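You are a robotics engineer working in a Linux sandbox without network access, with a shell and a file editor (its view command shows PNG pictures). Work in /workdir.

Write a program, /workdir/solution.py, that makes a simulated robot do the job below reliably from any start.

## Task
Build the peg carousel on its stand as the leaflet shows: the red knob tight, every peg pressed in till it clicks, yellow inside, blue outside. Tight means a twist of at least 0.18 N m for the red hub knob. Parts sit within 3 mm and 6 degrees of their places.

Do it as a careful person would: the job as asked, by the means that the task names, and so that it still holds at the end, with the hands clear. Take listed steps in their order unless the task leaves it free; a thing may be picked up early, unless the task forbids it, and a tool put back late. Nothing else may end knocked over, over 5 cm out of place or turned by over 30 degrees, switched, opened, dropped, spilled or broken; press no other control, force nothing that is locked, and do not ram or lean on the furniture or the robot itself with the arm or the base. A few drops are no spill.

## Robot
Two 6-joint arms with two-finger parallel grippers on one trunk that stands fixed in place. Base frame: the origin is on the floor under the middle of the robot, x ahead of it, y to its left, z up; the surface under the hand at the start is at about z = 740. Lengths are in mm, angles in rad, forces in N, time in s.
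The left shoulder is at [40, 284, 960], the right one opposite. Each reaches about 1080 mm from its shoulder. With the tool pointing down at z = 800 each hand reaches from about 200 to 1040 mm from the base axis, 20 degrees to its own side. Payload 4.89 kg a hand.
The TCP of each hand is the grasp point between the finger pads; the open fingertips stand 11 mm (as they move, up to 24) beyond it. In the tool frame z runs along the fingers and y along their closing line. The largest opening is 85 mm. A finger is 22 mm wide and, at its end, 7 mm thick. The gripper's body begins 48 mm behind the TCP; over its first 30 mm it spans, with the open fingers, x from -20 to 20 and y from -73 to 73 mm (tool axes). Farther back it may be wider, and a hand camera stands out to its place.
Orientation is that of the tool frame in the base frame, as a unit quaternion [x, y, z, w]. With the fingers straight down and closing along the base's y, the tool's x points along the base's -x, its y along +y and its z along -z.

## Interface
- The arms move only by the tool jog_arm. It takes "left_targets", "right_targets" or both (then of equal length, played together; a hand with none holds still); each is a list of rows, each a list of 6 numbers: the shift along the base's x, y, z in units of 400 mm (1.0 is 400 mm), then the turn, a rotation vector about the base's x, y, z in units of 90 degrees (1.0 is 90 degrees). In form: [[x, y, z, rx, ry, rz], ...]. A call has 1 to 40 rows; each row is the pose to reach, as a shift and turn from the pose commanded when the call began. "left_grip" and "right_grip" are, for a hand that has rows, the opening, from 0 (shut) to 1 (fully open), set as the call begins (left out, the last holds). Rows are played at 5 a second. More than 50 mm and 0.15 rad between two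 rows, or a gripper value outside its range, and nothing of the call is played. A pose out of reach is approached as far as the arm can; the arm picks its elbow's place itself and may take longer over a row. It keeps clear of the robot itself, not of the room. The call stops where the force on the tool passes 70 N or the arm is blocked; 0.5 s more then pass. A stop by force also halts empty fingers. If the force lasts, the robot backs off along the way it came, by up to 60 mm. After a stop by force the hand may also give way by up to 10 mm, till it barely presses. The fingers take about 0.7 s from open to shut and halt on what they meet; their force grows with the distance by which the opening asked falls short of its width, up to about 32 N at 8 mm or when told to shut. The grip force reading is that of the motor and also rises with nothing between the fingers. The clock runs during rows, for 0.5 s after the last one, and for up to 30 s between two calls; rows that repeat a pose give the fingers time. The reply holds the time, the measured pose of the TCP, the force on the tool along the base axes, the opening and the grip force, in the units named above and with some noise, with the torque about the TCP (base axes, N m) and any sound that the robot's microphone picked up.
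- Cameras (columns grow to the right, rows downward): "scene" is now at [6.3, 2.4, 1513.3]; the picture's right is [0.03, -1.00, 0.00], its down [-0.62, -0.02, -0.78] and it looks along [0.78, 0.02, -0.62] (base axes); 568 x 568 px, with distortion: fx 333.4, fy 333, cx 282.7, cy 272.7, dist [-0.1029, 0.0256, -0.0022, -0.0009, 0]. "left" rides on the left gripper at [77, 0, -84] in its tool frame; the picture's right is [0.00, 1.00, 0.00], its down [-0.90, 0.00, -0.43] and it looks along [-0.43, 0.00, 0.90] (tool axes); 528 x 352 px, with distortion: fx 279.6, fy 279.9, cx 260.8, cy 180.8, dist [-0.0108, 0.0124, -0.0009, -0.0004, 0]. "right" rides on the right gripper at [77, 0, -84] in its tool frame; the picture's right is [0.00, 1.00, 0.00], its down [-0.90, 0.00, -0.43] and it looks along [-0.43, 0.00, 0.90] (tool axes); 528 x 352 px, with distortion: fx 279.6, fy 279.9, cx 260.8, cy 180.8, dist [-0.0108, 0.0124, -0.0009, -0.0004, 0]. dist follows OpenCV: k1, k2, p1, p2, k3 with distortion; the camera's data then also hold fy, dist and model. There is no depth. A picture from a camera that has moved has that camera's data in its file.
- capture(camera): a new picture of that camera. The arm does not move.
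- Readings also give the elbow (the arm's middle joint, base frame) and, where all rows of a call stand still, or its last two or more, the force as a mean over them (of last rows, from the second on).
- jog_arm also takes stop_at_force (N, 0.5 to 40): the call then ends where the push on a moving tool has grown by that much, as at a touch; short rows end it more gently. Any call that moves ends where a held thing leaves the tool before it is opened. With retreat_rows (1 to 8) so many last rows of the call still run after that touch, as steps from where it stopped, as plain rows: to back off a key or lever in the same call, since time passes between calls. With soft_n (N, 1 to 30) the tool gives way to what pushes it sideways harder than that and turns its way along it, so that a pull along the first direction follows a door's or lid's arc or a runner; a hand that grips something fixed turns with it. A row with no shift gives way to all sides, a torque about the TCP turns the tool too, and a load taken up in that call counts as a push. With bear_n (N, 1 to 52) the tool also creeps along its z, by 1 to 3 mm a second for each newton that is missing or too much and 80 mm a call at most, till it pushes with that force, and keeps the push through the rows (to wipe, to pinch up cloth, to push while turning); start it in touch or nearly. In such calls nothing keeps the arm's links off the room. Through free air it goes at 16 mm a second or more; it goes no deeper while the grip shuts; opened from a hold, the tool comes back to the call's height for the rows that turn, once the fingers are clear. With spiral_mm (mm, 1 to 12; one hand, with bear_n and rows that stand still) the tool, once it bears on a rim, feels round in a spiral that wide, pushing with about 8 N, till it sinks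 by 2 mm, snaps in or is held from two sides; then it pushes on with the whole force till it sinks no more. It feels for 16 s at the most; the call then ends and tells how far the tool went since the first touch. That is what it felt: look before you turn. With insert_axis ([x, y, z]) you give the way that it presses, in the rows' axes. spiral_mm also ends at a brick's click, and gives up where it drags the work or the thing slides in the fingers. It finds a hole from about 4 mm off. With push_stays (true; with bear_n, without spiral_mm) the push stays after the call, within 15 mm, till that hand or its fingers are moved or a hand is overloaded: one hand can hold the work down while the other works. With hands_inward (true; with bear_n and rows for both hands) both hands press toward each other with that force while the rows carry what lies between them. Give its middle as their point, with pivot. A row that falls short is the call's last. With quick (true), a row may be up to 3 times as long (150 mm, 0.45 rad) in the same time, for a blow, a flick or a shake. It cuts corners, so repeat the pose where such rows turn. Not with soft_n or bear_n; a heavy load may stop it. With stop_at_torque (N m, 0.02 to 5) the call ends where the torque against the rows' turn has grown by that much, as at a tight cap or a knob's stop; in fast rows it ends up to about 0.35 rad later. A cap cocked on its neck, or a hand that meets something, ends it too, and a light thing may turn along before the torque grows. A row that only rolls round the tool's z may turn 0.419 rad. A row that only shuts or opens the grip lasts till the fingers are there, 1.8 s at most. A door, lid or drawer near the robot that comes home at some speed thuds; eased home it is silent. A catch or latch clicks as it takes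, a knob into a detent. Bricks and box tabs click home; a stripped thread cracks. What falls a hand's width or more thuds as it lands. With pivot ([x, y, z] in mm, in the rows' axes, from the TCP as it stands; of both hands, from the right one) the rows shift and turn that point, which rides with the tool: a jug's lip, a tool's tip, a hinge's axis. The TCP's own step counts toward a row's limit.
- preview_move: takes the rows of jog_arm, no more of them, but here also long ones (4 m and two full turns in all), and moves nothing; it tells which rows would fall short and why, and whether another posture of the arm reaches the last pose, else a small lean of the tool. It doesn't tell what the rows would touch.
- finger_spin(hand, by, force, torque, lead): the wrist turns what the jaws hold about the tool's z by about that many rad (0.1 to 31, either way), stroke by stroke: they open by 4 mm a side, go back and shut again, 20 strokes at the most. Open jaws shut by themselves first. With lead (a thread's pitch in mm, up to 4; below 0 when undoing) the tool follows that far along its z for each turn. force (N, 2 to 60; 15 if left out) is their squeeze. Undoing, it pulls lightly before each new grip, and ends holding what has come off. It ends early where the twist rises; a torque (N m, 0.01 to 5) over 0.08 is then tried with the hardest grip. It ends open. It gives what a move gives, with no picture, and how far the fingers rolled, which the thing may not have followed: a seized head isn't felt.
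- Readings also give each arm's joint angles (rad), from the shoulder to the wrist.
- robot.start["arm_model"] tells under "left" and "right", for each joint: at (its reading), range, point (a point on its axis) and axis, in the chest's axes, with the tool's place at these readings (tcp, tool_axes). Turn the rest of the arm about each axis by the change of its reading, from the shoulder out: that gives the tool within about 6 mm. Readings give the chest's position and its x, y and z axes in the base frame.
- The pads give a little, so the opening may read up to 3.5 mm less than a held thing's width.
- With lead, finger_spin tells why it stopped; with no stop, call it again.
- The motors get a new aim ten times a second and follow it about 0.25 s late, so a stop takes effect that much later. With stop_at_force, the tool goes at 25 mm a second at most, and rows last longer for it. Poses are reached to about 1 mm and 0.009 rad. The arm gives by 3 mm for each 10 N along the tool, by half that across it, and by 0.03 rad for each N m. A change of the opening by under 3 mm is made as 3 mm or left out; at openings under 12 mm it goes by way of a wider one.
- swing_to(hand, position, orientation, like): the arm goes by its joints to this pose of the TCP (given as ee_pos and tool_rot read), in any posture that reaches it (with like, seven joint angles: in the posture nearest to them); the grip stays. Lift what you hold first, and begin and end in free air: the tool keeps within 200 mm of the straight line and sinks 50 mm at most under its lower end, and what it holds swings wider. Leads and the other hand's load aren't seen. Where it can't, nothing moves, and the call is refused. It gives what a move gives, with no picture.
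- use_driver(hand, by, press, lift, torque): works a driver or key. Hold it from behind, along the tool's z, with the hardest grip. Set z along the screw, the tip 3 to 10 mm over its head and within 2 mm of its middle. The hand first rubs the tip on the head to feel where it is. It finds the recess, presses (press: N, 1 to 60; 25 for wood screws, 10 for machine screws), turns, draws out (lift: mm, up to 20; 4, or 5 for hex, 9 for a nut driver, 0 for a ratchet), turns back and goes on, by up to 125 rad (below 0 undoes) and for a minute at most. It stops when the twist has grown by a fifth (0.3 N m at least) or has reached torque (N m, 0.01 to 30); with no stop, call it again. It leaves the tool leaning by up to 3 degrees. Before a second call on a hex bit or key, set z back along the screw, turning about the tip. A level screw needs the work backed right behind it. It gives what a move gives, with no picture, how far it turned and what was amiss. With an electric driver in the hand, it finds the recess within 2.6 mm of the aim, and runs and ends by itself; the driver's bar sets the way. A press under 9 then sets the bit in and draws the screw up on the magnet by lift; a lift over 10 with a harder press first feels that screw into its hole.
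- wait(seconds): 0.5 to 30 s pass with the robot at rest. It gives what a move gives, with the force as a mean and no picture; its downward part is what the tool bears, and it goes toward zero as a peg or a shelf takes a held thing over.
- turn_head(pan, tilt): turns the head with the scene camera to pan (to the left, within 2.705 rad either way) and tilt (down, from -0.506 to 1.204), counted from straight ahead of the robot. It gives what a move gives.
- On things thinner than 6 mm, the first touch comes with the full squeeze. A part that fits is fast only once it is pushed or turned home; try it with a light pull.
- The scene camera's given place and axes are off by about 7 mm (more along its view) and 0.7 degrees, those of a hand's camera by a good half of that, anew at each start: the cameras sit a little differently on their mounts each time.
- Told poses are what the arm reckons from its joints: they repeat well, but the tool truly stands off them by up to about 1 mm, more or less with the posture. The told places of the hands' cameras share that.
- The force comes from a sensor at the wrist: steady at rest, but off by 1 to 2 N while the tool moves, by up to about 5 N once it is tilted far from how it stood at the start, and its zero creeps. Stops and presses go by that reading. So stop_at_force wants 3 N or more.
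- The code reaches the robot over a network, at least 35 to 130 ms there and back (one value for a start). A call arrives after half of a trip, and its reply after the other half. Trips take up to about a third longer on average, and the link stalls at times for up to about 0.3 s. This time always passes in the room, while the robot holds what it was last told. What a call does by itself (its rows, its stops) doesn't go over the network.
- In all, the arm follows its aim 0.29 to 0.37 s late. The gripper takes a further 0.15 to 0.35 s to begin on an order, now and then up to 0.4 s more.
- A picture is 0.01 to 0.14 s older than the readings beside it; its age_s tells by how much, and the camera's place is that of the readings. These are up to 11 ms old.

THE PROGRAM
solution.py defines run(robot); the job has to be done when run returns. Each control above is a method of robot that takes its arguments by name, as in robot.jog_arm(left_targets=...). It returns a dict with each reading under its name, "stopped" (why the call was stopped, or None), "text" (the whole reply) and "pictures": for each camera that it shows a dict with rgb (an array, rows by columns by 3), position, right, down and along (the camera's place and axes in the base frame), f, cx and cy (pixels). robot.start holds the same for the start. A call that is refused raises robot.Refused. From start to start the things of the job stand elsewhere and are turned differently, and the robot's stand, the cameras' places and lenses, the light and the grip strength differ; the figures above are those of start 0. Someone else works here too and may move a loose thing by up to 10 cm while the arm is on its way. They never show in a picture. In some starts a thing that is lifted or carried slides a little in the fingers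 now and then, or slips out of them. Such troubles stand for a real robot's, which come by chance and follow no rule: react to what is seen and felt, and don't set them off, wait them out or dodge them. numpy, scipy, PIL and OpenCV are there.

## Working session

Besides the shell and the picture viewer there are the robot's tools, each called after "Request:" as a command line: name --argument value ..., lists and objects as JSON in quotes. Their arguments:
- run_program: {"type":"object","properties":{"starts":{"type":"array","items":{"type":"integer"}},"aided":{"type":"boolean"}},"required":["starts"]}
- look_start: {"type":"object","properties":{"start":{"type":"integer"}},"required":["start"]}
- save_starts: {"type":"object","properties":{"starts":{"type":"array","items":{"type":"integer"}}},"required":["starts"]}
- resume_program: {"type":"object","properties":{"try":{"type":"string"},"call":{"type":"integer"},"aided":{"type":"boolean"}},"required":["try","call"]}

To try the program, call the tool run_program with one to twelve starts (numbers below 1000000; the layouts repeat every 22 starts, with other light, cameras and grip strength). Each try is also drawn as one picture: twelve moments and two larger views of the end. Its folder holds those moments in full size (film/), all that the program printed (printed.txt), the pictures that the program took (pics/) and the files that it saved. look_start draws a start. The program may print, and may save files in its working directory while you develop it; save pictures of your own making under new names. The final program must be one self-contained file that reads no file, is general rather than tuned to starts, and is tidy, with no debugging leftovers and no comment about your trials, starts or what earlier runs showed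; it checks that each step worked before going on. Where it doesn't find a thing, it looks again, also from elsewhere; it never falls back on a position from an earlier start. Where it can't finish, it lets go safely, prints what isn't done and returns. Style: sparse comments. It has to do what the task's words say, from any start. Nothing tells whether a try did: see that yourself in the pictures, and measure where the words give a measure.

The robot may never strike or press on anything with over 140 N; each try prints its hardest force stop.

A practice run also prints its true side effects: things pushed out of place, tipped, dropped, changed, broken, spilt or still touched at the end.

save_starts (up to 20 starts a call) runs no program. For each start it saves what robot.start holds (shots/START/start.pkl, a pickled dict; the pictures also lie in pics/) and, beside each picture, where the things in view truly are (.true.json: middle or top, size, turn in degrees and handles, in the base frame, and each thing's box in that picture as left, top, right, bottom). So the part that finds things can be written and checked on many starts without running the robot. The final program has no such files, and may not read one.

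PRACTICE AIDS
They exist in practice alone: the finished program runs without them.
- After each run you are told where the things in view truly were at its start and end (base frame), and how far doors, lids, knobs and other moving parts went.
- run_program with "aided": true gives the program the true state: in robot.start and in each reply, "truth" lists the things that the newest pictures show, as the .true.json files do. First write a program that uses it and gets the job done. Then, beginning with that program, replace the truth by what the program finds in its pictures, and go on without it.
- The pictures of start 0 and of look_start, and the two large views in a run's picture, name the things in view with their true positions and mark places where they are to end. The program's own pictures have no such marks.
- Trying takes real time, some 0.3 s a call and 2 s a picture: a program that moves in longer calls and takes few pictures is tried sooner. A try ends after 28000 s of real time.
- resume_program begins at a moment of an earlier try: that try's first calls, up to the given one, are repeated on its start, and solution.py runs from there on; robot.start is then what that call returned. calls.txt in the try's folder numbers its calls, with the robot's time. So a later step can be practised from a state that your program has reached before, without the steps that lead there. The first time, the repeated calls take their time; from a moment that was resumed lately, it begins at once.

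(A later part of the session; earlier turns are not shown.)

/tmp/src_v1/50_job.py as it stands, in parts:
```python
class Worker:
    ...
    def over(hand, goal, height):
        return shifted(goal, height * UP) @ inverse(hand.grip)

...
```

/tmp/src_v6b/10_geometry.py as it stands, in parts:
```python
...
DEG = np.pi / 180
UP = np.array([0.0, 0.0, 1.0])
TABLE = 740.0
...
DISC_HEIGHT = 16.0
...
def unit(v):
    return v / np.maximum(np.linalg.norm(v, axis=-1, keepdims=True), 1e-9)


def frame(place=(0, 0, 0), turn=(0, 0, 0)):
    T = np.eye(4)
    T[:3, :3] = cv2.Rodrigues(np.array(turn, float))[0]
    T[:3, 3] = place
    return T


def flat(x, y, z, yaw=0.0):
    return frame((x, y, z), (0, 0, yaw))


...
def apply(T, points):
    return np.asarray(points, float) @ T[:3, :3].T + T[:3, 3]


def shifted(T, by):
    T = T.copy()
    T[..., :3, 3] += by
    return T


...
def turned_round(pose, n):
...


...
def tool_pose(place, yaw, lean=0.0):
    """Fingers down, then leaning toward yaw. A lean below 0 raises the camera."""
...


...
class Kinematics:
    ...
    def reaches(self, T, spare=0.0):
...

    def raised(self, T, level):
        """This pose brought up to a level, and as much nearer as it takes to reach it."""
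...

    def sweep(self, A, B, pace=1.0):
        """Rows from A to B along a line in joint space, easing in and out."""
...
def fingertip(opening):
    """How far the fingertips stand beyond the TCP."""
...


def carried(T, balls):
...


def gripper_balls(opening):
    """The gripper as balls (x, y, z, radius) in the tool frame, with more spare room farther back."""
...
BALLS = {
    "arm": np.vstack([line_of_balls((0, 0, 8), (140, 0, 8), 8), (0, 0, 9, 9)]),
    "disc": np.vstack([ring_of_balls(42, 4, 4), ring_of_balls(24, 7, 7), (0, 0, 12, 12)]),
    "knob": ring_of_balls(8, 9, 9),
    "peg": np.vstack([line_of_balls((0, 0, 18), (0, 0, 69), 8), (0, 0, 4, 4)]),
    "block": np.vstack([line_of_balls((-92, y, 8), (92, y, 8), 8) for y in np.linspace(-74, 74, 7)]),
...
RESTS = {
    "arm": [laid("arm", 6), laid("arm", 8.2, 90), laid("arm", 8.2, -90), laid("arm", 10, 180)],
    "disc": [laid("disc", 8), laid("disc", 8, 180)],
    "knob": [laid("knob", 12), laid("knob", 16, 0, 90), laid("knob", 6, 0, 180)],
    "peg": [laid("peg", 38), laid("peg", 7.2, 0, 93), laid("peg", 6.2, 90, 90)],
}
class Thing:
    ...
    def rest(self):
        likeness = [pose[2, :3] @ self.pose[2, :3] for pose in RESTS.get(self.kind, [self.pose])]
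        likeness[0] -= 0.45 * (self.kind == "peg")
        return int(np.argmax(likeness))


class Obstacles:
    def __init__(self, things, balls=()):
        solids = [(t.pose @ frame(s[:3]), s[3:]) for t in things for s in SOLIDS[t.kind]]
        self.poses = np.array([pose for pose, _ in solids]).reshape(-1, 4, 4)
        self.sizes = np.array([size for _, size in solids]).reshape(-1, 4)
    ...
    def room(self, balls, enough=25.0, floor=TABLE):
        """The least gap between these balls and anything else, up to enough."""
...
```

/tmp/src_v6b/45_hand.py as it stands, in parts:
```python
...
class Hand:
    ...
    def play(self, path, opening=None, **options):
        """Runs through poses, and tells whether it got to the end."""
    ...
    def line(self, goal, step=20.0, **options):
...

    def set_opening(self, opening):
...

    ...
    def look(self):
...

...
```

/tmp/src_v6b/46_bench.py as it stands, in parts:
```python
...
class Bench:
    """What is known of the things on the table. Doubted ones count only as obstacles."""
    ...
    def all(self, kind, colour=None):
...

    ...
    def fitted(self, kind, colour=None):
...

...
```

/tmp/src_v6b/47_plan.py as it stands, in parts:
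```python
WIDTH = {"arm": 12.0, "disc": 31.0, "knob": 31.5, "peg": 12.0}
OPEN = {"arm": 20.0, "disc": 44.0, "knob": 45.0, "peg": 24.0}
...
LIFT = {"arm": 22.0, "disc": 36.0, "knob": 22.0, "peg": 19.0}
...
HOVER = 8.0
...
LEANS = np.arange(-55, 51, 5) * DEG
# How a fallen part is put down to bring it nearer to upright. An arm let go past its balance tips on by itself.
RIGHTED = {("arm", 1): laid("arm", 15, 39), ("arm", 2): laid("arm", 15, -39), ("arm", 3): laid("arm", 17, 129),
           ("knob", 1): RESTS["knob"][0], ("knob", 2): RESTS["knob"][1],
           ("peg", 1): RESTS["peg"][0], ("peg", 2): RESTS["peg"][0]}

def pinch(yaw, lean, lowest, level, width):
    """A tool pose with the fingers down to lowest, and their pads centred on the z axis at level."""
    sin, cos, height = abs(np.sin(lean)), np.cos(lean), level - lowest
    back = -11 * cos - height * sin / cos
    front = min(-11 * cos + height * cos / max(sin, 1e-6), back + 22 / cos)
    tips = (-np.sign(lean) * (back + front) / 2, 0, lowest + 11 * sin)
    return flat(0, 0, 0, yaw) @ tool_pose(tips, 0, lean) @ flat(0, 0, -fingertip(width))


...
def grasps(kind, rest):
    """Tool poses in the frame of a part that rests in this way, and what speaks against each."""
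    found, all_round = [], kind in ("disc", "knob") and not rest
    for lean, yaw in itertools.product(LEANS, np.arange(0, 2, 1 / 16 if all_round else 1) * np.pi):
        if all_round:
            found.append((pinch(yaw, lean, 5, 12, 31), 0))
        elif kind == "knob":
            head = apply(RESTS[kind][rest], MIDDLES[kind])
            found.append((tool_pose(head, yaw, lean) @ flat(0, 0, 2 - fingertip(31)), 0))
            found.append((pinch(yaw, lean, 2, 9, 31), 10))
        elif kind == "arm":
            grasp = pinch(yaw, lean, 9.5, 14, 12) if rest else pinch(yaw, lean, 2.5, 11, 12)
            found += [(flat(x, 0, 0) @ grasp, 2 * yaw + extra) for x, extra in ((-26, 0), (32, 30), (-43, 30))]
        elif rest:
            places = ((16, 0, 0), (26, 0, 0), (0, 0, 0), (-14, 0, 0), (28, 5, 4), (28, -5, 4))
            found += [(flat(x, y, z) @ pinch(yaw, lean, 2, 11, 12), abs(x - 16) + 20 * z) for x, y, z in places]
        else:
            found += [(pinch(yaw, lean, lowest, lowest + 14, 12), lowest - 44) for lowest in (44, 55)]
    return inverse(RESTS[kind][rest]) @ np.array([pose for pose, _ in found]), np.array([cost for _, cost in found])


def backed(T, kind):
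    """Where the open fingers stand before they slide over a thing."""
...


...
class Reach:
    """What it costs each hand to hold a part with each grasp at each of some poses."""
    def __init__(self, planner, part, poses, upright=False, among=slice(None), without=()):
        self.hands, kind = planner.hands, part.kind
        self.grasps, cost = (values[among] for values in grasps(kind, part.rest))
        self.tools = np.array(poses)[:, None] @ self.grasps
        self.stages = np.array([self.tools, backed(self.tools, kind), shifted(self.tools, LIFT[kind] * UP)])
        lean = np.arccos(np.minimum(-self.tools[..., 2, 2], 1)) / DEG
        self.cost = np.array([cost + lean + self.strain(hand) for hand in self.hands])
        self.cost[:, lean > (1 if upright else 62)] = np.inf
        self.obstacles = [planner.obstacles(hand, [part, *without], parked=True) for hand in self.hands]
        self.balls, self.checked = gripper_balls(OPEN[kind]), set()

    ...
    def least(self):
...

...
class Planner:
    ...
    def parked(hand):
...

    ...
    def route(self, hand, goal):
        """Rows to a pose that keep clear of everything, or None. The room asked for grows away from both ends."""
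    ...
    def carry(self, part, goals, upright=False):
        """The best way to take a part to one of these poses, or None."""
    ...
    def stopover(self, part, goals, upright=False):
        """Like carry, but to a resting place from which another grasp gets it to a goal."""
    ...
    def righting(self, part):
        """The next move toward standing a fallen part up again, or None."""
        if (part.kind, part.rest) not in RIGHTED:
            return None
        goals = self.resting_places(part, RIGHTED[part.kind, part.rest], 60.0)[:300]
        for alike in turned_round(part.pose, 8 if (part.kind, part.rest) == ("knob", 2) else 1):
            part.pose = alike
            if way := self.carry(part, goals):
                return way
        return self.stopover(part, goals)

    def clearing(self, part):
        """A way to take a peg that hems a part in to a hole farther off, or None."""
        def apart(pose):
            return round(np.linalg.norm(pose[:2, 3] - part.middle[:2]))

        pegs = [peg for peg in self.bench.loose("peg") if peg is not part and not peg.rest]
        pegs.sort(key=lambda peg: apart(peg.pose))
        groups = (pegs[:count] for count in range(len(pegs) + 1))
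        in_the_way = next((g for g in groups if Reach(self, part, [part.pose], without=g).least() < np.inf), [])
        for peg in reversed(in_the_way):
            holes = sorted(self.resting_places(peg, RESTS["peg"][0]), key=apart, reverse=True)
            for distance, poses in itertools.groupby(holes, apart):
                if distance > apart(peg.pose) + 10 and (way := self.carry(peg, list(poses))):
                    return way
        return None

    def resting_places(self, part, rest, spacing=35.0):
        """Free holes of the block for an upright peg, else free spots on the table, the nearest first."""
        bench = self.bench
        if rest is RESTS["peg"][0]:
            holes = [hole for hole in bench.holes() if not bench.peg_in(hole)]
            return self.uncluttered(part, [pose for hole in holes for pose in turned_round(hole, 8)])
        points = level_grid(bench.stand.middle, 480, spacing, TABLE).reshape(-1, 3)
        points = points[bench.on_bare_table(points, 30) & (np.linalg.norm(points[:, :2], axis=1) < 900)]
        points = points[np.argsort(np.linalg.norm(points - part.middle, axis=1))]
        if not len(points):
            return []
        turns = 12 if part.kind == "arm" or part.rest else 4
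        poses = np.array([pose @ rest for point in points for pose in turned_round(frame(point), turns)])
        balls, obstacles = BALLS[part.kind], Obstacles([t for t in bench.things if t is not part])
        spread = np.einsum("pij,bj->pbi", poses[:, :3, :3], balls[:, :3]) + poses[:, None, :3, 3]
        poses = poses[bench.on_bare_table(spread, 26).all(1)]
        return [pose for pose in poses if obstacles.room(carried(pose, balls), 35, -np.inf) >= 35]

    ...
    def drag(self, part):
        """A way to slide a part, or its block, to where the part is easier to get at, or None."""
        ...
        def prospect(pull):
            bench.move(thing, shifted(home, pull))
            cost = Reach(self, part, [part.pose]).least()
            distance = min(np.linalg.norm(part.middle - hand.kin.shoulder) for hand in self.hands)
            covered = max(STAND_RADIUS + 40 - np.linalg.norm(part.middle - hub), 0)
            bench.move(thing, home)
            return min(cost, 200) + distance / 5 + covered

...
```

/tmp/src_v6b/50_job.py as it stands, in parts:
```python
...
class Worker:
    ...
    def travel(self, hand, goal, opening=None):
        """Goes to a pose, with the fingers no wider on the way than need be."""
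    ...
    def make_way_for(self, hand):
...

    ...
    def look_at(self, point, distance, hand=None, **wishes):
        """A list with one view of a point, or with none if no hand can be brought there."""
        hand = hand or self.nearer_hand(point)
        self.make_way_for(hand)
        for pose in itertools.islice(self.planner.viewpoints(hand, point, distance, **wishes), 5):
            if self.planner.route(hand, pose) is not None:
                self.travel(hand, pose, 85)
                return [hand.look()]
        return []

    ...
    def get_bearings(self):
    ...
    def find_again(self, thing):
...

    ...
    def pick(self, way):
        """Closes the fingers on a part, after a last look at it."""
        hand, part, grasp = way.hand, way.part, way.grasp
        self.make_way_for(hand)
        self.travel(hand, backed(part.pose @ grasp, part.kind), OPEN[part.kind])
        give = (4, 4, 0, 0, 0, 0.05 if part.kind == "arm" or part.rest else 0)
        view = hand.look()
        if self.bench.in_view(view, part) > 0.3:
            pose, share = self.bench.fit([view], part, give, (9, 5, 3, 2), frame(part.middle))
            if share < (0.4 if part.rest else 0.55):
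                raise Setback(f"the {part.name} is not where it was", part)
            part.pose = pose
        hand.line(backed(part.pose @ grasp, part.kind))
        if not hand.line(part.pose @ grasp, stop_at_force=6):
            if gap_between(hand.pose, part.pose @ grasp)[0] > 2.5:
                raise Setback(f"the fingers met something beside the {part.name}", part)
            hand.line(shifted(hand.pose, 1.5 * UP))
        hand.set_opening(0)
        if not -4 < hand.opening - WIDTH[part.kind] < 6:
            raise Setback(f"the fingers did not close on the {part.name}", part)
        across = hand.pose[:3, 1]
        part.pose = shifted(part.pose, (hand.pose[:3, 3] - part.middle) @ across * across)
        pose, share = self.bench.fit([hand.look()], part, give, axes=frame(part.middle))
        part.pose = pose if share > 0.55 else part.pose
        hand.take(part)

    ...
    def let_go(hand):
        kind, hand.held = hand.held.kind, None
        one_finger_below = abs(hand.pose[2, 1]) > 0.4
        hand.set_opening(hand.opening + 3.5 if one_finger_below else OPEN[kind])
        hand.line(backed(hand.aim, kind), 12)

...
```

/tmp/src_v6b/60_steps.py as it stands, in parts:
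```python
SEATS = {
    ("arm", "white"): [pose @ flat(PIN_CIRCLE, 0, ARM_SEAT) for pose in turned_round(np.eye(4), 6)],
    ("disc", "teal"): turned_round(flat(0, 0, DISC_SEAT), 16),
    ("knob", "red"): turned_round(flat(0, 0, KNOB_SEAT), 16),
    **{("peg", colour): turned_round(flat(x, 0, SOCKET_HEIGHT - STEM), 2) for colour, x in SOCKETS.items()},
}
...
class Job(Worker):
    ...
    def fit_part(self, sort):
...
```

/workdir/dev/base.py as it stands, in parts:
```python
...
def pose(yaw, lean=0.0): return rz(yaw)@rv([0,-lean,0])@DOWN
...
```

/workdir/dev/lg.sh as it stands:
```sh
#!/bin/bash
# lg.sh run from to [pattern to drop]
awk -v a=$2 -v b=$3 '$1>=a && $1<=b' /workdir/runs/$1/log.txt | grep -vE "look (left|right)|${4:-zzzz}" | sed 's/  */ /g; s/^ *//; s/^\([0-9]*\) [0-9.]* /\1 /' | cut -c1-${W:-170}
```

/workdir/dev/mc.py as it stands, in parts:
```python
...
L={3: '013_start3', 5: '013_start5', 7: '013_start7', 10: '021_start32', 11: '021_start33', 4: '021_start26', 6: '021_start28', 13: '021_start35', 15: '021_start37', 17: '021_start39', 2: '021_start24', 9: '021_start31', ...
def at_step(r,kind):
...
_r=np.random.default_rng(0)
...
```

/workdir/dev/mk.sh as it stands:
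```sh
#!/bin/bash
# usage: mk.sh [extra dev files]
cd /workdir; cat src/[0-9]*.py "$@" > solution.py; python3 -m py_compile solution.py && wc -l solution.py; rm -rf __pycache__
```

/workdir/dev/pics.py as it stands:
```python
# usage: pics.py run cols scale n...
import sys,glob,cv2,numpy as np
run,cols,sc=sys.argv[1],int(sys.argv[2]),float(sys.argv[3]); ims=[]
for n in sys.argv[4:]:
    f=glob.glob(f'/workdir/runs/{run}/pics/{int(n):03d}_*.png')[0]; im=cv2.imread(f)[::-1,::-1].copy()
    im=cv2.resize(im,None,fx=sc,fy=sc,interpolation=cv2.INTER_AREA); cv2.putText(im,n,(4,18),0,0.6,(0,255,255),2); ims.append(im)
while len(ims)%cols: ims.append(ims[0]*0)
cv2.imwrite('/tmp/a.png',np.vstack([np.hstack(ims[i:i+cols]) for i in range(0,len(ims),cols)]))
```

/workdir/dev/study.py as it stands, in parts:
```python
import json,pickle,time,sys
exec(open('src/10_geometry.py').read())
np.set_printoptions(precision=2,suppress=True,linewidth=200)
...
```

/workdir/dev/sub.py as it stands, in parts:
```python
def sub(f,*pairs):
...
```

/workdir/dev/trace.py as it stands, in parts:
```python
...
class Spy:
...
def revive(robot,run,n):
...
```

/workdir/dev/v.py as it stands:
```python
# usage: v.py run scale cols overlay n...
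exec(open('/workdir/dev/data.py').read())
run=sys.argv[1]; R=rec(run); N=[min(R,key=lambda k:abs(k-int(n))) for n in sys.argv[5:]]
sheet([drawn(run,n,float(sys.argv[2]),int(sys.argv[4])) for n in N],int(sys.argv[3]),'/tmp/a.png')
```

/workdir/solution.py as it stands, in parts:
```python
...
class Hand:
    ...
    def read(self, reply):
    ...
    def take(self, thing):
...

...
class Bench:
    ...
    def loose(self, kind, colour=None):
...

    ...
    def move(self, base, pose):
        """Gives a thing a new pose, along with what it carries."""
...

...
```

```bash
cd /workdir && python3 - <<'E'
exec(open('dev/sub.py').read())
sub('src/10_geometry.py','''        return int(np.argmax(likeness))
''','''        return int(np.argmax(likeness))

    @property
    def alikes(self):
        """Its pose, and those that come to the same for a round part that lies upside down."""
        return turned_round(self.pose, {("knob", 2): 8, ("disc", 1): 16}.get((self.kind, self.rest), 1))
''')
sub('src/47_plan.py',
'''           ("knob", 1): RESTS["knob"][0],''','''           ("disc", 1): frame((-46, 0, 0), (0, -72 * DEG, 0)) @ flat(46, 0, 0),
           ("knob", 1): RESTS["knob"][0],''',
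'''An arm let go past its balance tips on by itself.''','''One let go past its balance tips on by itself.''',
'''def pinch(yaw, lean, lowest, level, width):
    """A tool pose with the fingers down to lowest, and their pads centred on the z axis at level."""
''','''def jaws(part):
    """The openings before and after gripping a part. An upturned disc is taken across a chord."""
    return (85.0, 80.0) if (part.kind, part.rest) == ("disc", 1) else (OPEN[part.kind], WIDTH[part.kind])


def pinch(yaw, lean, lowest, level, width, short=0.0):
    """A tool pose with the fingers down to lowest. At level their pads are centred on the z axis, or end short of it."""
''',
'''    tips = (-np.sign(lean) * (back + front) / 2, 0, lowest + 11 * sin)
''','''    tips = (np.copysign(1, -lean) * (front + short if short else (back + front) / 2), 0, lowest + 11 * sin)
''',
'''        elif kind == "knob":
            head =''','''        elif kind == "disc":
            found.append((pinch(yaw, lean, 4, DISC_HEIGHT - 1, 84, 20), 0))
        elif kind == "knob":
            head =''',
'gripper_balls(OPEN[kind]), set()','gripper_balls(jaws(part)[0]), set()',
'''        for alike in turned_round(part.pose, 8 if (part.kind, part.rest) == ("knob", 2) else 1):
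            part.pose = alike
            if way := self.carry(part, goals):
                return way
        return self.stopover(part, goals)
''','''        for plan, alike in itertools.product((self.carry, self.stopover), part.alikes):
            part.pose = alike
            if way := plan(part, goals):
                return way
        return None
''',
'Reach(self, part, [part.pose], without=g).least()','Reach(self, part, part.alikes, without=g).least()',
'cost = Reach(self, part, [part.pose]).least()','cost = Reach(self, part, part.alikes).least()',
'''        poses = np.array([pose @ rest for point in points for pose in turned_round(frame(point), turns)])
        balls, obstacles = BALLS[part.kind], Obstacles([t for t in bench.things if t is not part])
''','''        poses = np.array([pose for point in points for pose in turned_round(frame(point), turns)])
        balls = carried(RESTS[part.kind][part.rest], BALLS[part.kind])
        obstacles = Obstacles([t for t in bench.things if t is not part])
''',
'return [pose for pose in poses if obstacles.room(carried(pose, balls), 35, -np.inf) >= 35]','return [pose @ rest for pose in poses if obstacles.room(carried(pose, balls), 35, -np.inf) >= 35]')
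sub('src/50_job.py',
'''        self.make_way_for(hand)
        self.travel(hand, backed(part.pose @ grasp, part.kind), OPEN[part.kind])''','''        opening, width = jaws(part)
        self.make_way_for(hand)
        self.travel(hand, backed(part.pose @ grasp, part.kind), opening)''',
'hand.opening - WIDTH[part.kind] < 6','hand.opening - width < 6',
'if one_finger_below else OPEN[kind])','if one_finger_below else max(OPEN[kind], hand.opening + 6))')
E
dev/mk.sh; awk 'length>120' solution.py
cat > dev/updisc.py <<'E'
# upturned disc at random places: does the planner cope?
exec(open('/workdir/dev/mc.py').read().split("if __name__")[0])
def ways(P,m):
    h=m.hand; out=''; slide=len(m[3])==3
    T=shifted(m.start,HOVER*UP) if slide else backed(m.part.pose@m.grasp,m.part.kind); h.opening=0 if slide else jaws(m.part)[0]
    if P.route(h,T) is None: out+='!NOWAYIN'
    if slide: h.aim=h.pose=shifted(T,m.stroke); goal=P.parked(h)
    else:
        h.pose=m.part.pose@m.grasp; h.take(m.part); h.opening=jaws(m.part)[1]; h.aim=h.pose=shifted(h.pose,LIFT[m.part.kind]*UP); goal=h.over(m.goal,LIFT[m.part.kind])
        out+='(%s %.0f>%.0f)'%(h.side[0],np.arcsin(h.pose[2,0])/-DEG,np.arcsin(goal[2,0])/-DEG)
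    if P.route(h,goal) is None: out+='!NOWAYOUT'
    h.held=None; h.aim=h.pose=P.parked(h); return out
def right(B,P,part):
    out=[]
    for _ in range(8):
        if not part.rest: return out
        if m:=P.righting(part): out.append('right'+ways(P,m)+str(m.goal[:2,3].round())); part.pose=m.goal
        elif m:=P.clearing(part): out.append('clear'); m.part.pose=m.goal
        elif m:=P.drag(part): out.append('drag%s'%(m[3][:2].round())+ways(P,m)); B.move(m[0],shifted(m[0].pose,m[3]+np.r_[_r.normal(0,1.5,2),0]))
        else: break
    return out+['STUCK']
if __name__=='__main__':
    rng=np.random.default_rng(int(sys.argv[1]))
    for i in range(int(sys.argv[2])):
        l=rng.choice(list(L)) if i or int(sys.argv[1]) else 3; B,P,n=at_step(L[l],'disc'); part=B.loose('disc')[0]; home=part.middle
        for _ in range(50):
            p=home+rng.uniform(0,1)*(B.stand.middle-home)+rng.normal(0,45,3) if i or int(sys.argv[1]) else (985,-170)
            part.pose=flat(p[0],p[1],TABLE,rng.uniform(0,6))@RESTS['disc'][1]
            if np.hypot(*(part.middle-B.stand.middle)[:2])>170 and Obstacles([t for t in B.things if t is not part]).room(carried(part.pose,BALLS['disc']),5,-np.inf)>1: break
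        p=part.middle; t=time.time(); res=right(B,P,part)
        print(l,p[:2].round(),'reach',round(min(np.hypot(*(p-h.kin.shoulder)[:2]) for h in P.hands)),'hub',round(np.hypot(*(p-B.stand.middle)[:2])),*res,'%.0fs'%(time.time()-t),flush=True)
E
nproc; for s in 0 1 2; do OMP_NUM_THREADS=1 timeout 500 python3 dev/updisc.py $s 8 > /tmp/u$s.txt 2>&1 & done; wait; cat /tmp/u[012].txt
```

```text
1910 solution.py
    """A tool pose with the fingers down to lowest. At level their pads are centred on the z axis, or end short of it."""
2
3 [ 985. -170.] reach 958 hub 216 right(r -55>53)[ 671. -522.] 1s
9 [ 901. -433.] reach 841 hub 260 right(r -50>58)[795. 193.] 1s
4 [ 988. -107.] reach 979 hub 250 right(r -50>58)[686. 289.] 1s
20 [1080.   17.] reach 1097 hub 321 STUCK 5s
8 [904. 449.] reach 845 hub 193 right(l -10>-10)[406. 783.] right(l -50>58)[351. 849.] 1s
4 [ 959. -126.] reach 945 hub 250 right(r -50>58)[686. 289.] 0s
4 [ 898. -105.] reach 895 hub 207 right(r 0>0)[638. 313.] right(l -55>53)[690. 273.] 1s
6 [ 999. -129.] reach 983 hub 223 right(r -55>53)[660. 398.] 0s
2 [981. -56.] reach 990 hub 262 right(r -55>53)[ 839. -340.] 0s
9 [ 919. -396.] reach 859 hub 231 right(r -50>58)[795. 193.] 0s
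19 [ 989. -148.] reach 968 hub 253 right(r -50>58)[655. 486.] 1s
1 [ 886. -412.] reach 826 hub 244 right(r -55>53)[763. 131.] 1s
8 [995. 359.] reach 937 hub 301 right(l 5>5)[406. 783.] right(l -50>58)[351. 849.] 1s
0 [984. -79.] reach 985 hub 193 right(r -55>53)[676. 230.] 1s
0 [1009. -134.] reach 991 hub 246 right(r -50>58)[676. 230.] 0s
6 [1003. -209.] reach 966 hub 283 right(r -55>53)[660. 398.] 0s
1 [ 902. -495.] reach 846 hub 328 right(r -55>53)[763. 131.] 0s
4 [991. -91.] reach 987 hub 239 right(r -55>53)[686. 289.] 1s
4 [1030.  -78.] reach 1028 hub 257 right(r 30>30)[673. 313.] right(l -55>53)[690. 273.] 1s
10 [1074. -207.] reach 1037 hub 348 right(r -50>58)[ 821. -420.] 0s
8 [947. 349.] reach 890 hub 260 right(l 0>0)[406. 783.] right(l -50>58)[351. 849.] 1s
10 [ 988. -139.] reach 970 hub 242 right(r -50>58)[ 821. -420.] 0s
18 [ 926. -302.] reach 874 hub 239 right(r -55>53)[755. 180.] 1s
4 [ 950. -122.] reach 939 hub 243 right(r -55>53)[686. 289.] 1s
```

```bash
cd /workdir && cat > dev/late.py <<'E'

def run(robot):
    w=Job(Spy(robot)); cal=w.calibrate
    def calibrate_(h):
        cal(h); B=w.bench
        if not B.fitted('arm'):
            B.stand.pose=flat(*B.stand.pose[:3,3],-33*DEG)
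            for s in SEATS['arm','white']: t=Thing('arm',B.stand.pose@s,'white'); t.fitted_to=B.stand; B.things.append(t)
    w.calibrate=calibrate_
    h=w.hands[1]; h.line(h.kin.raised(h.aim,1100)); h.play(h.kin.sweep(h.aim,tool_pose((620,-400,1150),0)))
    w.bench=Bench(flat(823,-26,828)); w.planner=Planner(w.bench,w.hands)
    w.get_bearings()
    try: w.fit_part(('disc','teal')); print('done')
    except Setback as e: print('FAILED',e)
E
dev/mk.sh dev/trace.py dev/late.py
```

```text
2016 solution.py
```

Request:
resume_program --try "035_start3303" --call 196

```text
start 3303: the program ran to its end; ended at 491 s after 60 calls; force stops 0; side effects: none; picture: runs/036_start3303/film.png
truly, at the start (base frame, mm): carousel arm middle [675.0, 180.0, 748.0], turned -128.0 degrees; carousel arm middle [776.0, 236.0, 748.0], turned -100.0 degrees; carousel arm middle [830.0, 253.0, 748.0], turned -90.0 degrees; carousel arm middle [874.0, 259.0, 748.0], turned -94.0 degrees; carousel arm middle [920.0, 307.0, 748.0], turned -96.0 degrees; carousel arm middle [1041.0, 225.0, 748.0], turned -102.0 degrees; locking disc middle [970.0, -241.0, 748.0], turned -107.0 degrees; red hub knob middle [1000.0, -347.0, 749.0], turned -115.0 degrees; yellow swivel peg middle [645.0, -264.0, 784.0], turned -55.0 degrees; yellow swivel peg middle [784.0, -357.0, 784.0], turned -55.0 degrees; yellow swivel peg middle [774.0, -238.0, 784.0], turned -55.0 degrees; yellow swivel peg middle [705.0, -349.0, 784.0], turned -55.0 degrees; yellow swivel peg middle [695.0, -230.0, 784.0], turned -55.0 degrees; yellow swivel peg middle [833.0, -323.0, 784.0], turned -55.0 degrees; blue swivel peg middle [724.0, -272.0, 784.0], turned -55.0 degrees; blue swivel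 peg middle [675.0, -307.0, 784.0], turned -55.0 degrees
truly, at the end (base frame, mm): carousel arm middle [819.0, -119.0, 837.0], turned -93.0 degrees; carousel arm middle [741.0, -68.0, 837.0], turned -153.0 degrees; carousel arm middle [828.0, 66.0, 837.0], turned 87.0 degrees; carousel arm middle [907.0, 16.0, 837.0], turned 27.0 degrees; carousel arm middle [746.0, 24.0, 837.0], turned 147.0 degrees; carousel arm middle [902.0, -77.0, 837.0], turned -33.0 degrees; locking disc middle [967.0, -149.0, 748.0], turned 146.0 degrees; yellow swivel peg middle [645.0, -264.0, 784.0], turned -55.0 degrees; yellow swivel peg middle [784.0, -357.0, 784.0], turned -55.0 degrees; yellow swivel peg middle [774.0, -238.0, 784.0], turned -55.0 degrees; yellow swivel peg middle [705.0, -349.0, 784.0], turned -55.0 degrees; yellow swivel peg middle [695.0, -230.0, 784.0], turned -55.0 degrees; yellow swivel peg middle [833.0, -323.0, 784.0], turned -55.0 degrees; blue swivel peg middle [724.0, -272.0, 784.0], turned -55.0 degrees; blue swivel peg middle [675.0, -307.0, 784.0], turned -55.0 degrees; blue swivel peg middle [803.0, -280.0, 784.0], turned -55.0 degrees
FAILED the fingers did not close on the teal disc
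```

```bash
cd /workdir && dev/lg.sh 036_start3303 50 70; python3 dev/v.py 036_start3303 1.3 2 1 52 57
```

```text
51 jog_ r 19 p [917.1, -219.9, 880.9] F [-0.6, -0.5, 0.4] o 85.3 
53 jog_ r 11 p [939.4, -234.6, 881.0] F [-1.4, 0.9, 0.2] o 85.3 
54 notice loose {'arm': 0, 'disc': 0, 'knob': 1, 'peg': 12}
54 notice loose {'arm': 0, 'disc': 0, 'knob': 1, 'peg': 12}
54 notice loose {'arm': 0, 'disc': 0, 'knob': 1, 'peg': 12}
54 notice_stray missing [] last teal disc rest 1 [ 962.61 -188.08 754.88] rpy[179.8 0.5 21.3]
54 fit_part ('disc', 'teal') =====
54 righting PLAN teal disc [ 963. -188. 747.] True 
54 pick right teal disc rest 1 [ 962.61 -188.08 754.88] rpy[179.6 -0.3 -91.2] lean -50
55 jog_ r 22 p [956.2, -250.5, 795.5] F [-0.7, -0.1, -0.6] o 85.3 
56 jog_ r 5 p [961.5, -259.3, 792.6] F [-0.7, 0.1, -1.3] o 85.3 
57 fit disc share 1.00 moved [-0.48 -0.13 -0. ] rpy[-0. -0. 0.5]
58 jog_ r 1 p [960.7, -259.0, 793.2] F [-0.8, -0.4, -0.8] o 85.3 
59 jog_ r 3 {'stop_at_force': 6} p [961.8, -217.8, 758.8] F [-0.2, -0.5, -0.8] o 85.3 
60 jog_ r 1 {'right_grip': 0.0} p [963.2, -219.0, 763.7] F [-0.9, -2.0, 8.3] o 0.0 
60 SETBACK in pick the fingers did not close on the teal disc
60 SETBACK in fit_part the fingers did not close on the teal discTraceback (most recent call last):
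  File "/workdir/dev/v.py", line 4, in <module>
    sheet([drawn(run,n,float(sys.argv[2]),int(sys.argv[4])) for n in N],int(sys.argv[3]),'/tmp/a.png')
           ~~~~~^^^^^^^^^^^^^^^^^^^^^^^^^^^^^^^^^^^^^^^^^^^
  File "<string>", line 40, in drawn
  File "<string>", line 36, in rview
AssertionError: (25, 24)
```

View /tmp/a.png

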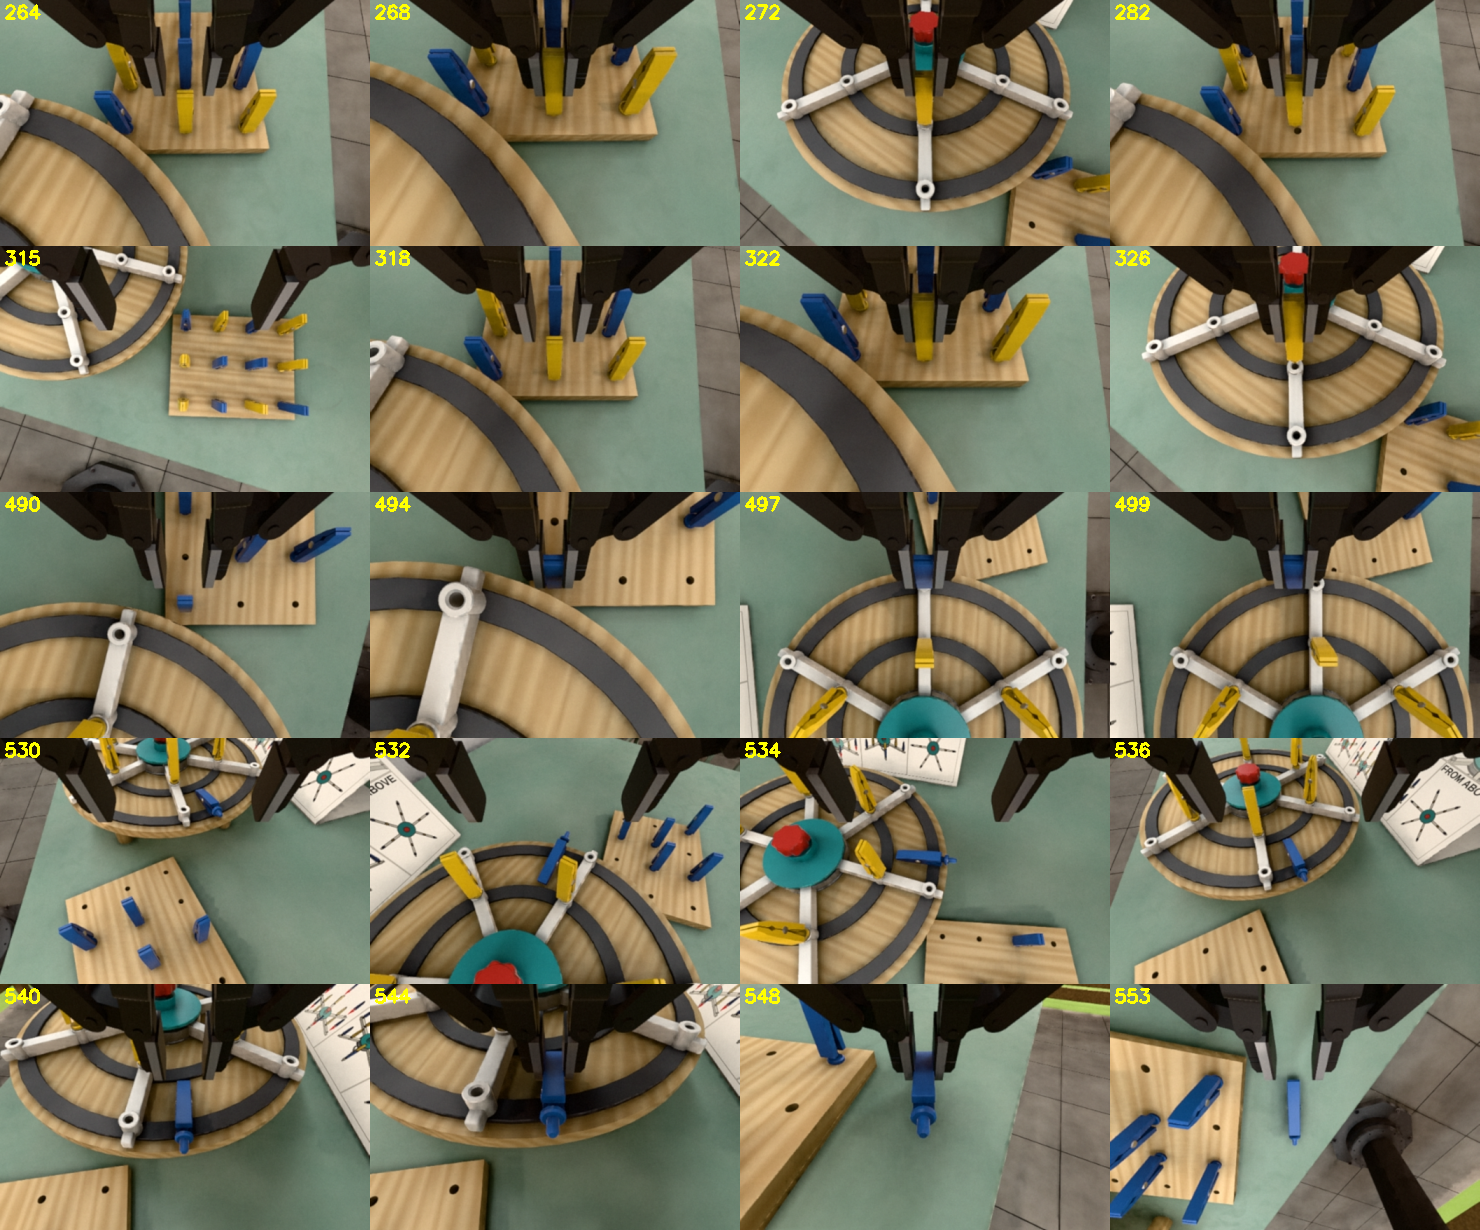

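```bash
cd /workdir && tail -8 runs/036_start3303/calls.txt; ls runs/036_start3303/pics/*.png | tail -3; cat > dev/chord.py <<'E'

def run(robot):
    w=revive(robot,'036_start3303',54); h=w.hands[1]; B=w.bench
    for x in w.hands: x.aim=x.pose
    for yaw,lean,short,grip,low in TRIALS:
        d=B.loose('disc')[0]; c=d.middle
        T=flat(c[0],c[1],TABLE)@pinch(yaw*DEG,lean*DEG,low,15,85,short)
        print('trial',yaw,lean,short,grip,c,'reach',h.kin.reaches(T),'room',h.room(T,gripper_balls(85),w.planner.obstacles(h,[d])))
        w.travel(h,backed(T,'disc'),85); h.line(T,stop_at_force=6); h.look()
        h.set_opening(grip); a=h.opening; h.play([h.aim]*5); print('  opening',a,h.opening,_ST['r']['right_grasp_force'],h.force); h.look()
        h.line(shifted(h.aim,15*UP)); h.play([h.aim]*10); print('  lifted',h.opening,h.force,h.stopped); h.look()
        h.line(T,stop_at_force=4); h.set_opening(85); h.line(backed(T,'disc')); w.find_again(d)
TRIALS=[(-90,-50,16,78,4),(90,-1,17,78,4),(-90,-1,17,0,4)]
E
dev/mk.sh dev/trace.py dev/chord.py
```

```text
249 475.1 s jog_arm
250 475.2 s capture
251 482.6 s jog_arm
252 484.4 s jog_arm
253 484.4 s capture
254 485.5 s jog_arm
255 488.3 s jog_arm
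256 490.9 s jog_arm
runs/036_start3303/pics/288_right.png
runs/036_start3303/pics/290_right.png
runs/036_start3303/pics/293_right.png
2015 solution.py
```

Request:
resume_program --try "036_start3303" --call 250

```text
start 3303: the program crashed; ended at 523 s after 23 calls; force stops 0; side effects: pc stand is still touched; picture: runs/037_start3303/film.png
truly, at the start (base frame, mm): carousel arm middle [675.0, 180.0, 748.0], turned -128.0 degrees; carousel arm middle [776.0, 236.0, 748.0], turned -100.0 degrees; carousel arm middle [830.0, 253.0, 748.0], turned -90.0 degrees; carousel arm middle [874.0, 259.0, 748.0], turned -94.0 degrees; carousel arm middle [920.0, 307.0, 748.0], turned -96.0 degrees; carousel arm middle [1041.0, 225.0, 748.0], turned -102.0 degrees; locking disc middle [970.0, -241.0, 748.0], turned -107.0 degrees; red hub knob middle [1000.0, -347.0, 749.0], turned -115.0 degrees; yellow swivel peg middle [645.0, -264.0, 784.0], turned -55.0 degrees; yellow swivel peg middle [784.0, -357.0, 784.0], turned -55.0 degrees; yellow swivel peg middle [774.0, -238.0, 784.0], turned -55.0 degrees; yellow swivel peg middle [705.0, -349.0, 784.0], turned -55.0 degrees; yellow swivel peg middle [695.0, -230.0, 784.0], turned -55.0 degrees; yellow swivel peg middle [833.0, -323.0, 784.0], turned -55.0 degrees; blue swivel peg middle [724.0, -272.0, 784.0], turned -55.0 degrees; blue swivel peg middle [675.0, -307.0, 784.0], turned -55.0 degrees
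truly, at the end (base frame, mm): carousel arm middle [819.0, -119.0, 837.0], turned -93.0 degrees; carousel arm middle [741.0, -68.0, 837.0], turned -153.0 degrees; carousel arm middle [828.0, 66.0, 837.0], turned 87.0 degrees; carousel arm middle [907.0, 16.0, 837.0], turned 27.0 degrees; carousel arm middle [746.0, 24.0, 837.0], turned 147.0 degrees; carousel arm middle [902.0, -77.0, 837.0], turned -33.0 degrees; locking disc middle [963.0, -167.0, 748.0], turned 136.0 degrees; red hub knob middle [1000.0, -347.0, 749.0], turned -115.0 degrees; yellow swivel peg middle [774.0, -238.0, 784.0], turned -55.0 degrees; yellow swivel peg middle [833.0, -323.0, 784.0], turned -55.0 degrees; blue swivel peg middle [803.0, -280.0, 784.0], turned -55.0 degrees; blue swivel peg middle [744.0, -195.0, 784.0], turned -55.0 degrees; carousel hub middle [824.0, -26.0, 814.0], turned -93.0 degrees; carousel leaflet middle [1178.0, -127.0, 873.0], turned -97.0 degrees; peg block middle [739.0, -293.0, 748.0], turned -55.0 degrees
trial -90 -50 16 78 [ 962.55 -188.12  746.88] reach True room 4.61766410561097
  opening 78.3 78.3 0.1 [-0.8 -0.3 -2. ]
  lifted 78.3 [-0.9 -0.4 -1.8] 
trial 90 -1 17 78 [ 962.99 -167.07  746.87] reach False room -24.278528926756167
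Traceback (most recent call last):
  File "solution.py", line 2011, in run
    w.travel(h,backed(T,'disc'),85); h.line(T,stop_at_force=6); h.look()
    ~~~~~~~~^^^^^^^^^^^^^^^^^^^^^^^
  File "solution.py", line 1376, in travel
    raise Setback(f"the {hand.side} hand was stopped on its way")
<run_path>.Setback: the right hand was stopped on its way
```

```bash
cd /workdir && dev/lg.sh 037_start3303 54 68 | grep jog; N=$(ls runs/037_start3303/pics/*t.png | sed 's/.*\///;s/_.*//' | sort -n | head -5 | tail -4); python3 dev/pics.py 037_start3303 2 1.3 $N
```

```text
55 jog_ r 22 p [957.2, -247.4, 795.3] F [-0.5, 0.1, -1.3] o 85.3 
56 jog_ r 5 p [962.2, -254.9, 792.9] F [-0.6, -0.1, -1.0] o 85.3 
57 jog_ r 3 {'stop_at_force': 6} p [962.5, -214.4, 758.9] F [-0.9, -0.5, -0.9] o 85.3 
59 jog_ r 1 {'right_grip': 0.92} p [962.8, -214.5, 759.4] F [-0.5, -0.7, -1.4] o 78.3 stopped in row 1 (right hand): the held thing left the tool; the commanded pose is n
60 jog_ r 5 p [962.9, -214.6, 759.3] F [-0.8, -0.3, -2.0] o 78.3 
62 jog_ r 1 p [963.0, -214.6, 774.2] F [-0.7, -0.3, -1.9] o 78.3 
63 jog_ r 10 p [963.0, -214.5, 774.1] F [-0.9, -0.4, -1.8] o 78.3 
65 jog_ r 1 {'stop_at_force': 4} p [962.9, -214.3, 759.6] F [-0.8, -0.1, -0.6] o 78.3 
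66 jog_ r 1 {'right_grip': 1.0} p [962.9, -214.3, 759.5] F [-1.1, -0.4, -0.3] o 85.3 
67 jog_ r 3 p [962.6, -255.2, 793.3] F [-0.7, 0.0, -1.2] o 85.3 
68 jog_ r 22 p [916.3, -233.6, 954.3] F [-0.8, -0.1, -0.6] o 85.3 
```

View /tmp/a.png

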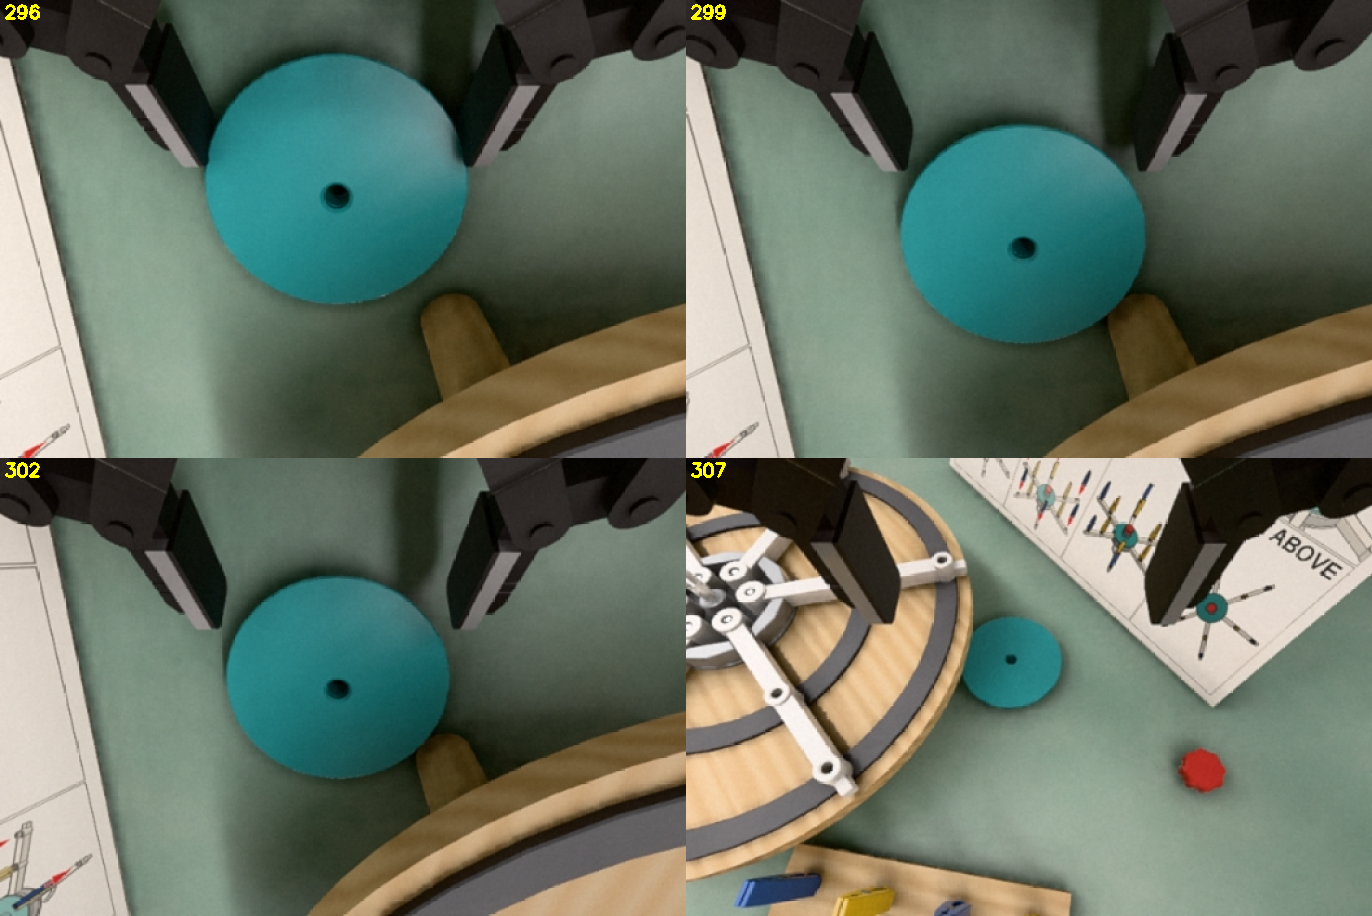

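```bash
cd /workdir && cat > dev/chord.py <<'E'

def run(robot):
    w=revive(robot,'036_start3303',54); h=w.hands[1]; B=w.bench
    for x in w.hands: x.aim=x.pose
    d=B.loose('disc')[0]; c=d.middle; O=w.planner.obstacles(h,[d]); best=[]
    for yaw,s in itertools.product(np.arange(0,360,22.5),(1,-1)):
        T=flat(c[0],c[1],TABLE,yaw*DEG)@tool_pose((-46,0,7.5),0,52*DEG)@flat(9,0,-fingertip(18),s*np.pi/2)
        E=shifted(T@flat(0,0,0,np.pi),50*UP)
        r=min(h.room(X,gripper_balls(18),O) for X in(T,backed(T,'disc'),E,shifted(T,80*UP)))
        if h.kin.reaches(np.array([T,E,shifted(T,80*UP),shifted(E,30*UP)]),.05).all():
            print(yaw,s,round(r,1))
            if r>0.5: best.append((yaw,T,E))
    yaw,T,E=best[len(best)//2]; f=unit(T[:3,2]*(1,1,0))
    w.travel(h,backed(T,'disc'),18); h.look(); h.line(T,stop_at_force=6); h.line(shifted(T,11*f),stop_at_force=6); h.look()
    h.set_opening(0); h.look()
    h.line(shifted(h.aim,80*UP),stop_at_force=20); h.look()
    w.travel(h,shifted(E,30*UP)); h.look(); h.line(shifted(E,-15*UP),stop_at_force=4); h.set_opening(8); h.line(backed(h.aim,'disc'),12); h.look()
    w.find_again(d); print([(t.rest,t.middle) for t in B.loose('disc')])
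E
dev/mk.sh dev/trace.py dev/chord.py; python3 - <<'E'
exec(open('/workdir/dev/data.py').read())
for s in (1,-1):
    T=tool_pose((-46,0,7.5),0,52*DEG)@flat(9,0,-fingertip(18),s*np.pi/2); print(T, apply(T,[(0,9,fingertip(18)),(0,-9,fingertip(18))]))
E
```

```text
2020 solution.py
[[ -0.     0.62   0.79 -70.4 ]
 [  1.     0.     0.     0.  ]
 [ -0.     0.79  -0.62  15.14]
 [  0.     0.     0.     1.  ]] [[-46.     0.     7.5 ]
 [-57.08  -0.    -6.68]]
[[ -0.    -0.62   0.79 -70.4 ]
 [ -1.     0.     0.     0.  ]
 [ -0.    -0.79  -0.62  15.14]
 [  0.     0.     0.     1.  ]] [[-57.08   0.    -6.68]
 [-46.    -0.     7.5 ]]
```

```bash
cd /workdir && sed -i 's/@flat(9,0,/@flat(-9,0,/' dev/chord.py && dev/mk.sh dev/trace.py dev/chord.py
```

```text
2020 solution.py
```

Request:
resume_program --try "036_start3303" --call 250

```text
start 3303: the program ran to its end; ended at 514 s after 21 calls; force stops 0; side effects: none; picture: runs/038_start3303/film.png
truly, at the start (base frame, mm): carousel arm middle [675.0, 180.0, 748.0], turned -128.0 degrees; carousel arm middle [776.0, 236.0, 748.0], turned -100.0 degrees; carousel arm middle [830.0, 253.0, 748.0], turned -90.0 degrees; carousel arm middle [874.0, 259.0, 748.0], turned -94.0 degrees; carousel arm middle [920.0, 307.0, 748.0], turned -96.0 degrees; carousel arm middle [1041.0, 225.0, 748.0], turned -102.0 degrees; locking disc middle [970.0, -241.0, 748.0], turned -107.0 degrees; red hub knob middle [1000.0, -347.0, 749.0], turned -115.0 degrees; yellow swivel peg middle [645.0, -264.0, 784.0], turned -55.0 degrees; yellow swivel peg middle [784.0, -357.0, 784.0], turned -55.0 degrees; yellow swivel peg middle [774.0, -238.0, 784.0], turned -55.0 degrees; yellow swivel peg middle [705.0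, -349.0, 784.0], turned -55.0 degrees; yellow swivel peg middle [695.0, -230.0, 784.0], turned -55.0 degrees; yellow swivel peg middle [833.0, -323.0, 784.0], turned -55.0 degrees; blue swivel peg middle [724.0, -272.0, 784.0], turned -55.0 degrees; blue swivel peg middle [675.0, -307.0, 784.0], turned -55.0 degrees
truly, at the end (base frame, mm): carousel arm middle [819.0, -119.0, 837.0], turned -93.0 degrees; carousel arm middle [741.0, -68.0, 837.0], turned -153.0 degrees; carousel arm middle [828.0, 66.0, 837.0], turned 87.0 degrees; carousel arm middle [907.0, 16.0, 837.0], turned 27.0 degrees; carousel arm middle [746.0, 24.0, 837.0], turned 147.0 degrees; carousel arm middle [902.0, -77.0, 837.0], turned -33.0 degrees; locking disc middle [963.0, -204.0, 748.0], turned 46.0 degrees; red hub knob middle [1000.0, -347.0, 749.0], turned -115.0 degrees; yellow swivel peg middle [645.0, -264.0, 784.0], turned -55.0 degrees; yellow swivel peg middle [774.0, -238.0, 784.0], turned -55.0 degrees; yellow swivel peg middle [705.0, -349.0, 784.0], turned -55.0 degrees; yellow swivel peg middle [695.0, -230.0, 784.0], turned -55.0 degrees; yellow swivel peg middle [833.0, -323.0, 784.0], turned -55.0 degrees; blue swivel peg middle [724.0, -272.0, 784.0], turned -55.0 degrees; blue swivel peg middle [675.0, -307.0, 784.0], turned -55.0 degrees; blue swivel peg middle [803.0, -280.0, 784.0], turned -55.0 degrees
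0.0 1 -27.7
0.0 -1 -26.0
22.5 1 -34.5
22.5 -1 -34.5
45.0 1 -26.6
45.0 -1 -26.6
67.5 1 -3.6
67.5 -1 2.2
90.0 1 2.2
90.0 -1 2.2
315.0 1 -32.4
315.0 -1 -32.4
337.5 1 -33.6
337.5 -1 -33.6
[(0, array([ 962.79, -204.06,  748.  ]))]
```

```bash
cd /workdir && dev/lg.sh 038_start3303 54 80 | grep jog; N=$(ls runs/038_start3303/pics/*t.png | sed 's/.*\///;s/_.*//' | sort -n | tail -7); python3 dev/pics.py 038_start3303 4 0.7 $N
```

```text
55 jog_ r 1 {'right_grip': 0.21} p [939.5, -234.5, 881.0] F [-1.5, 0.8, 0.3] o 17.6 
56 jog_ r 16 p [962.9, -290.6, 802.7] F [-0.5, 0.6, -2.3] o 17.6 
58 jog_ r 3 {'stop_at_force': 6} p [962.6, -246.9, 768.6] F [-0.4, -0.5, -1.4] o 17.6 
59 jog_ r 1 {'stop_at_force': 6} p [962.8, -236.1, 769.0] F [-0.9, -0.8, -1.6] o 17.6 
61 jog_ r 1 {'right_grip': 0.0} p [962.7, -235.7, 770.7] F [-0.9, 0.0, 1.6] o 8.8 
63 jog_ r 4 {'stop_at_force': 20} p [962.7, -236.2, 849.0] F [-0.5, -0.1, -2.5] o 4.0 
65 jog_ r 22 p [962.7, -245.7, 848.5] F [-0.8, 0.4, -1.8] o 4.0 
66 jog_ r 4 p [962.6, -247.4, 849.4] F [-1.0, 0.4, -1.8] o 4.0 
68 jog_ r 3 {'stop_at_force': 4} p [962.3, -247.5, 804.8] F [-0.6, -0.5, 0.3] o 4.0 
69 jog_ r 1 {'right_grip': 0.09} p [962.3, -247.5, 804.7] F [-0.5, -0.5, -1.0] o 8.0 
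70 jog_ r 5 p [962.5, -291.0, 838.2] F [-0.8, 0.2, -1.6] o 8.0 
72 jog_ r 22 p [925.1, -242.3, 901.4] F [-0.5, -0.2, -0.6] o 8.0 
73 jog_ r 11 p [915.6, -233.5, 953.8] F [-0.8, 0.0, -0.3] o 8.0 
74 jog_ r 1 {'right_grip': 1.0} p [915.7, -233.5, 953.8] F [-0.9, 0.1, -0.6] o 85.3 
```

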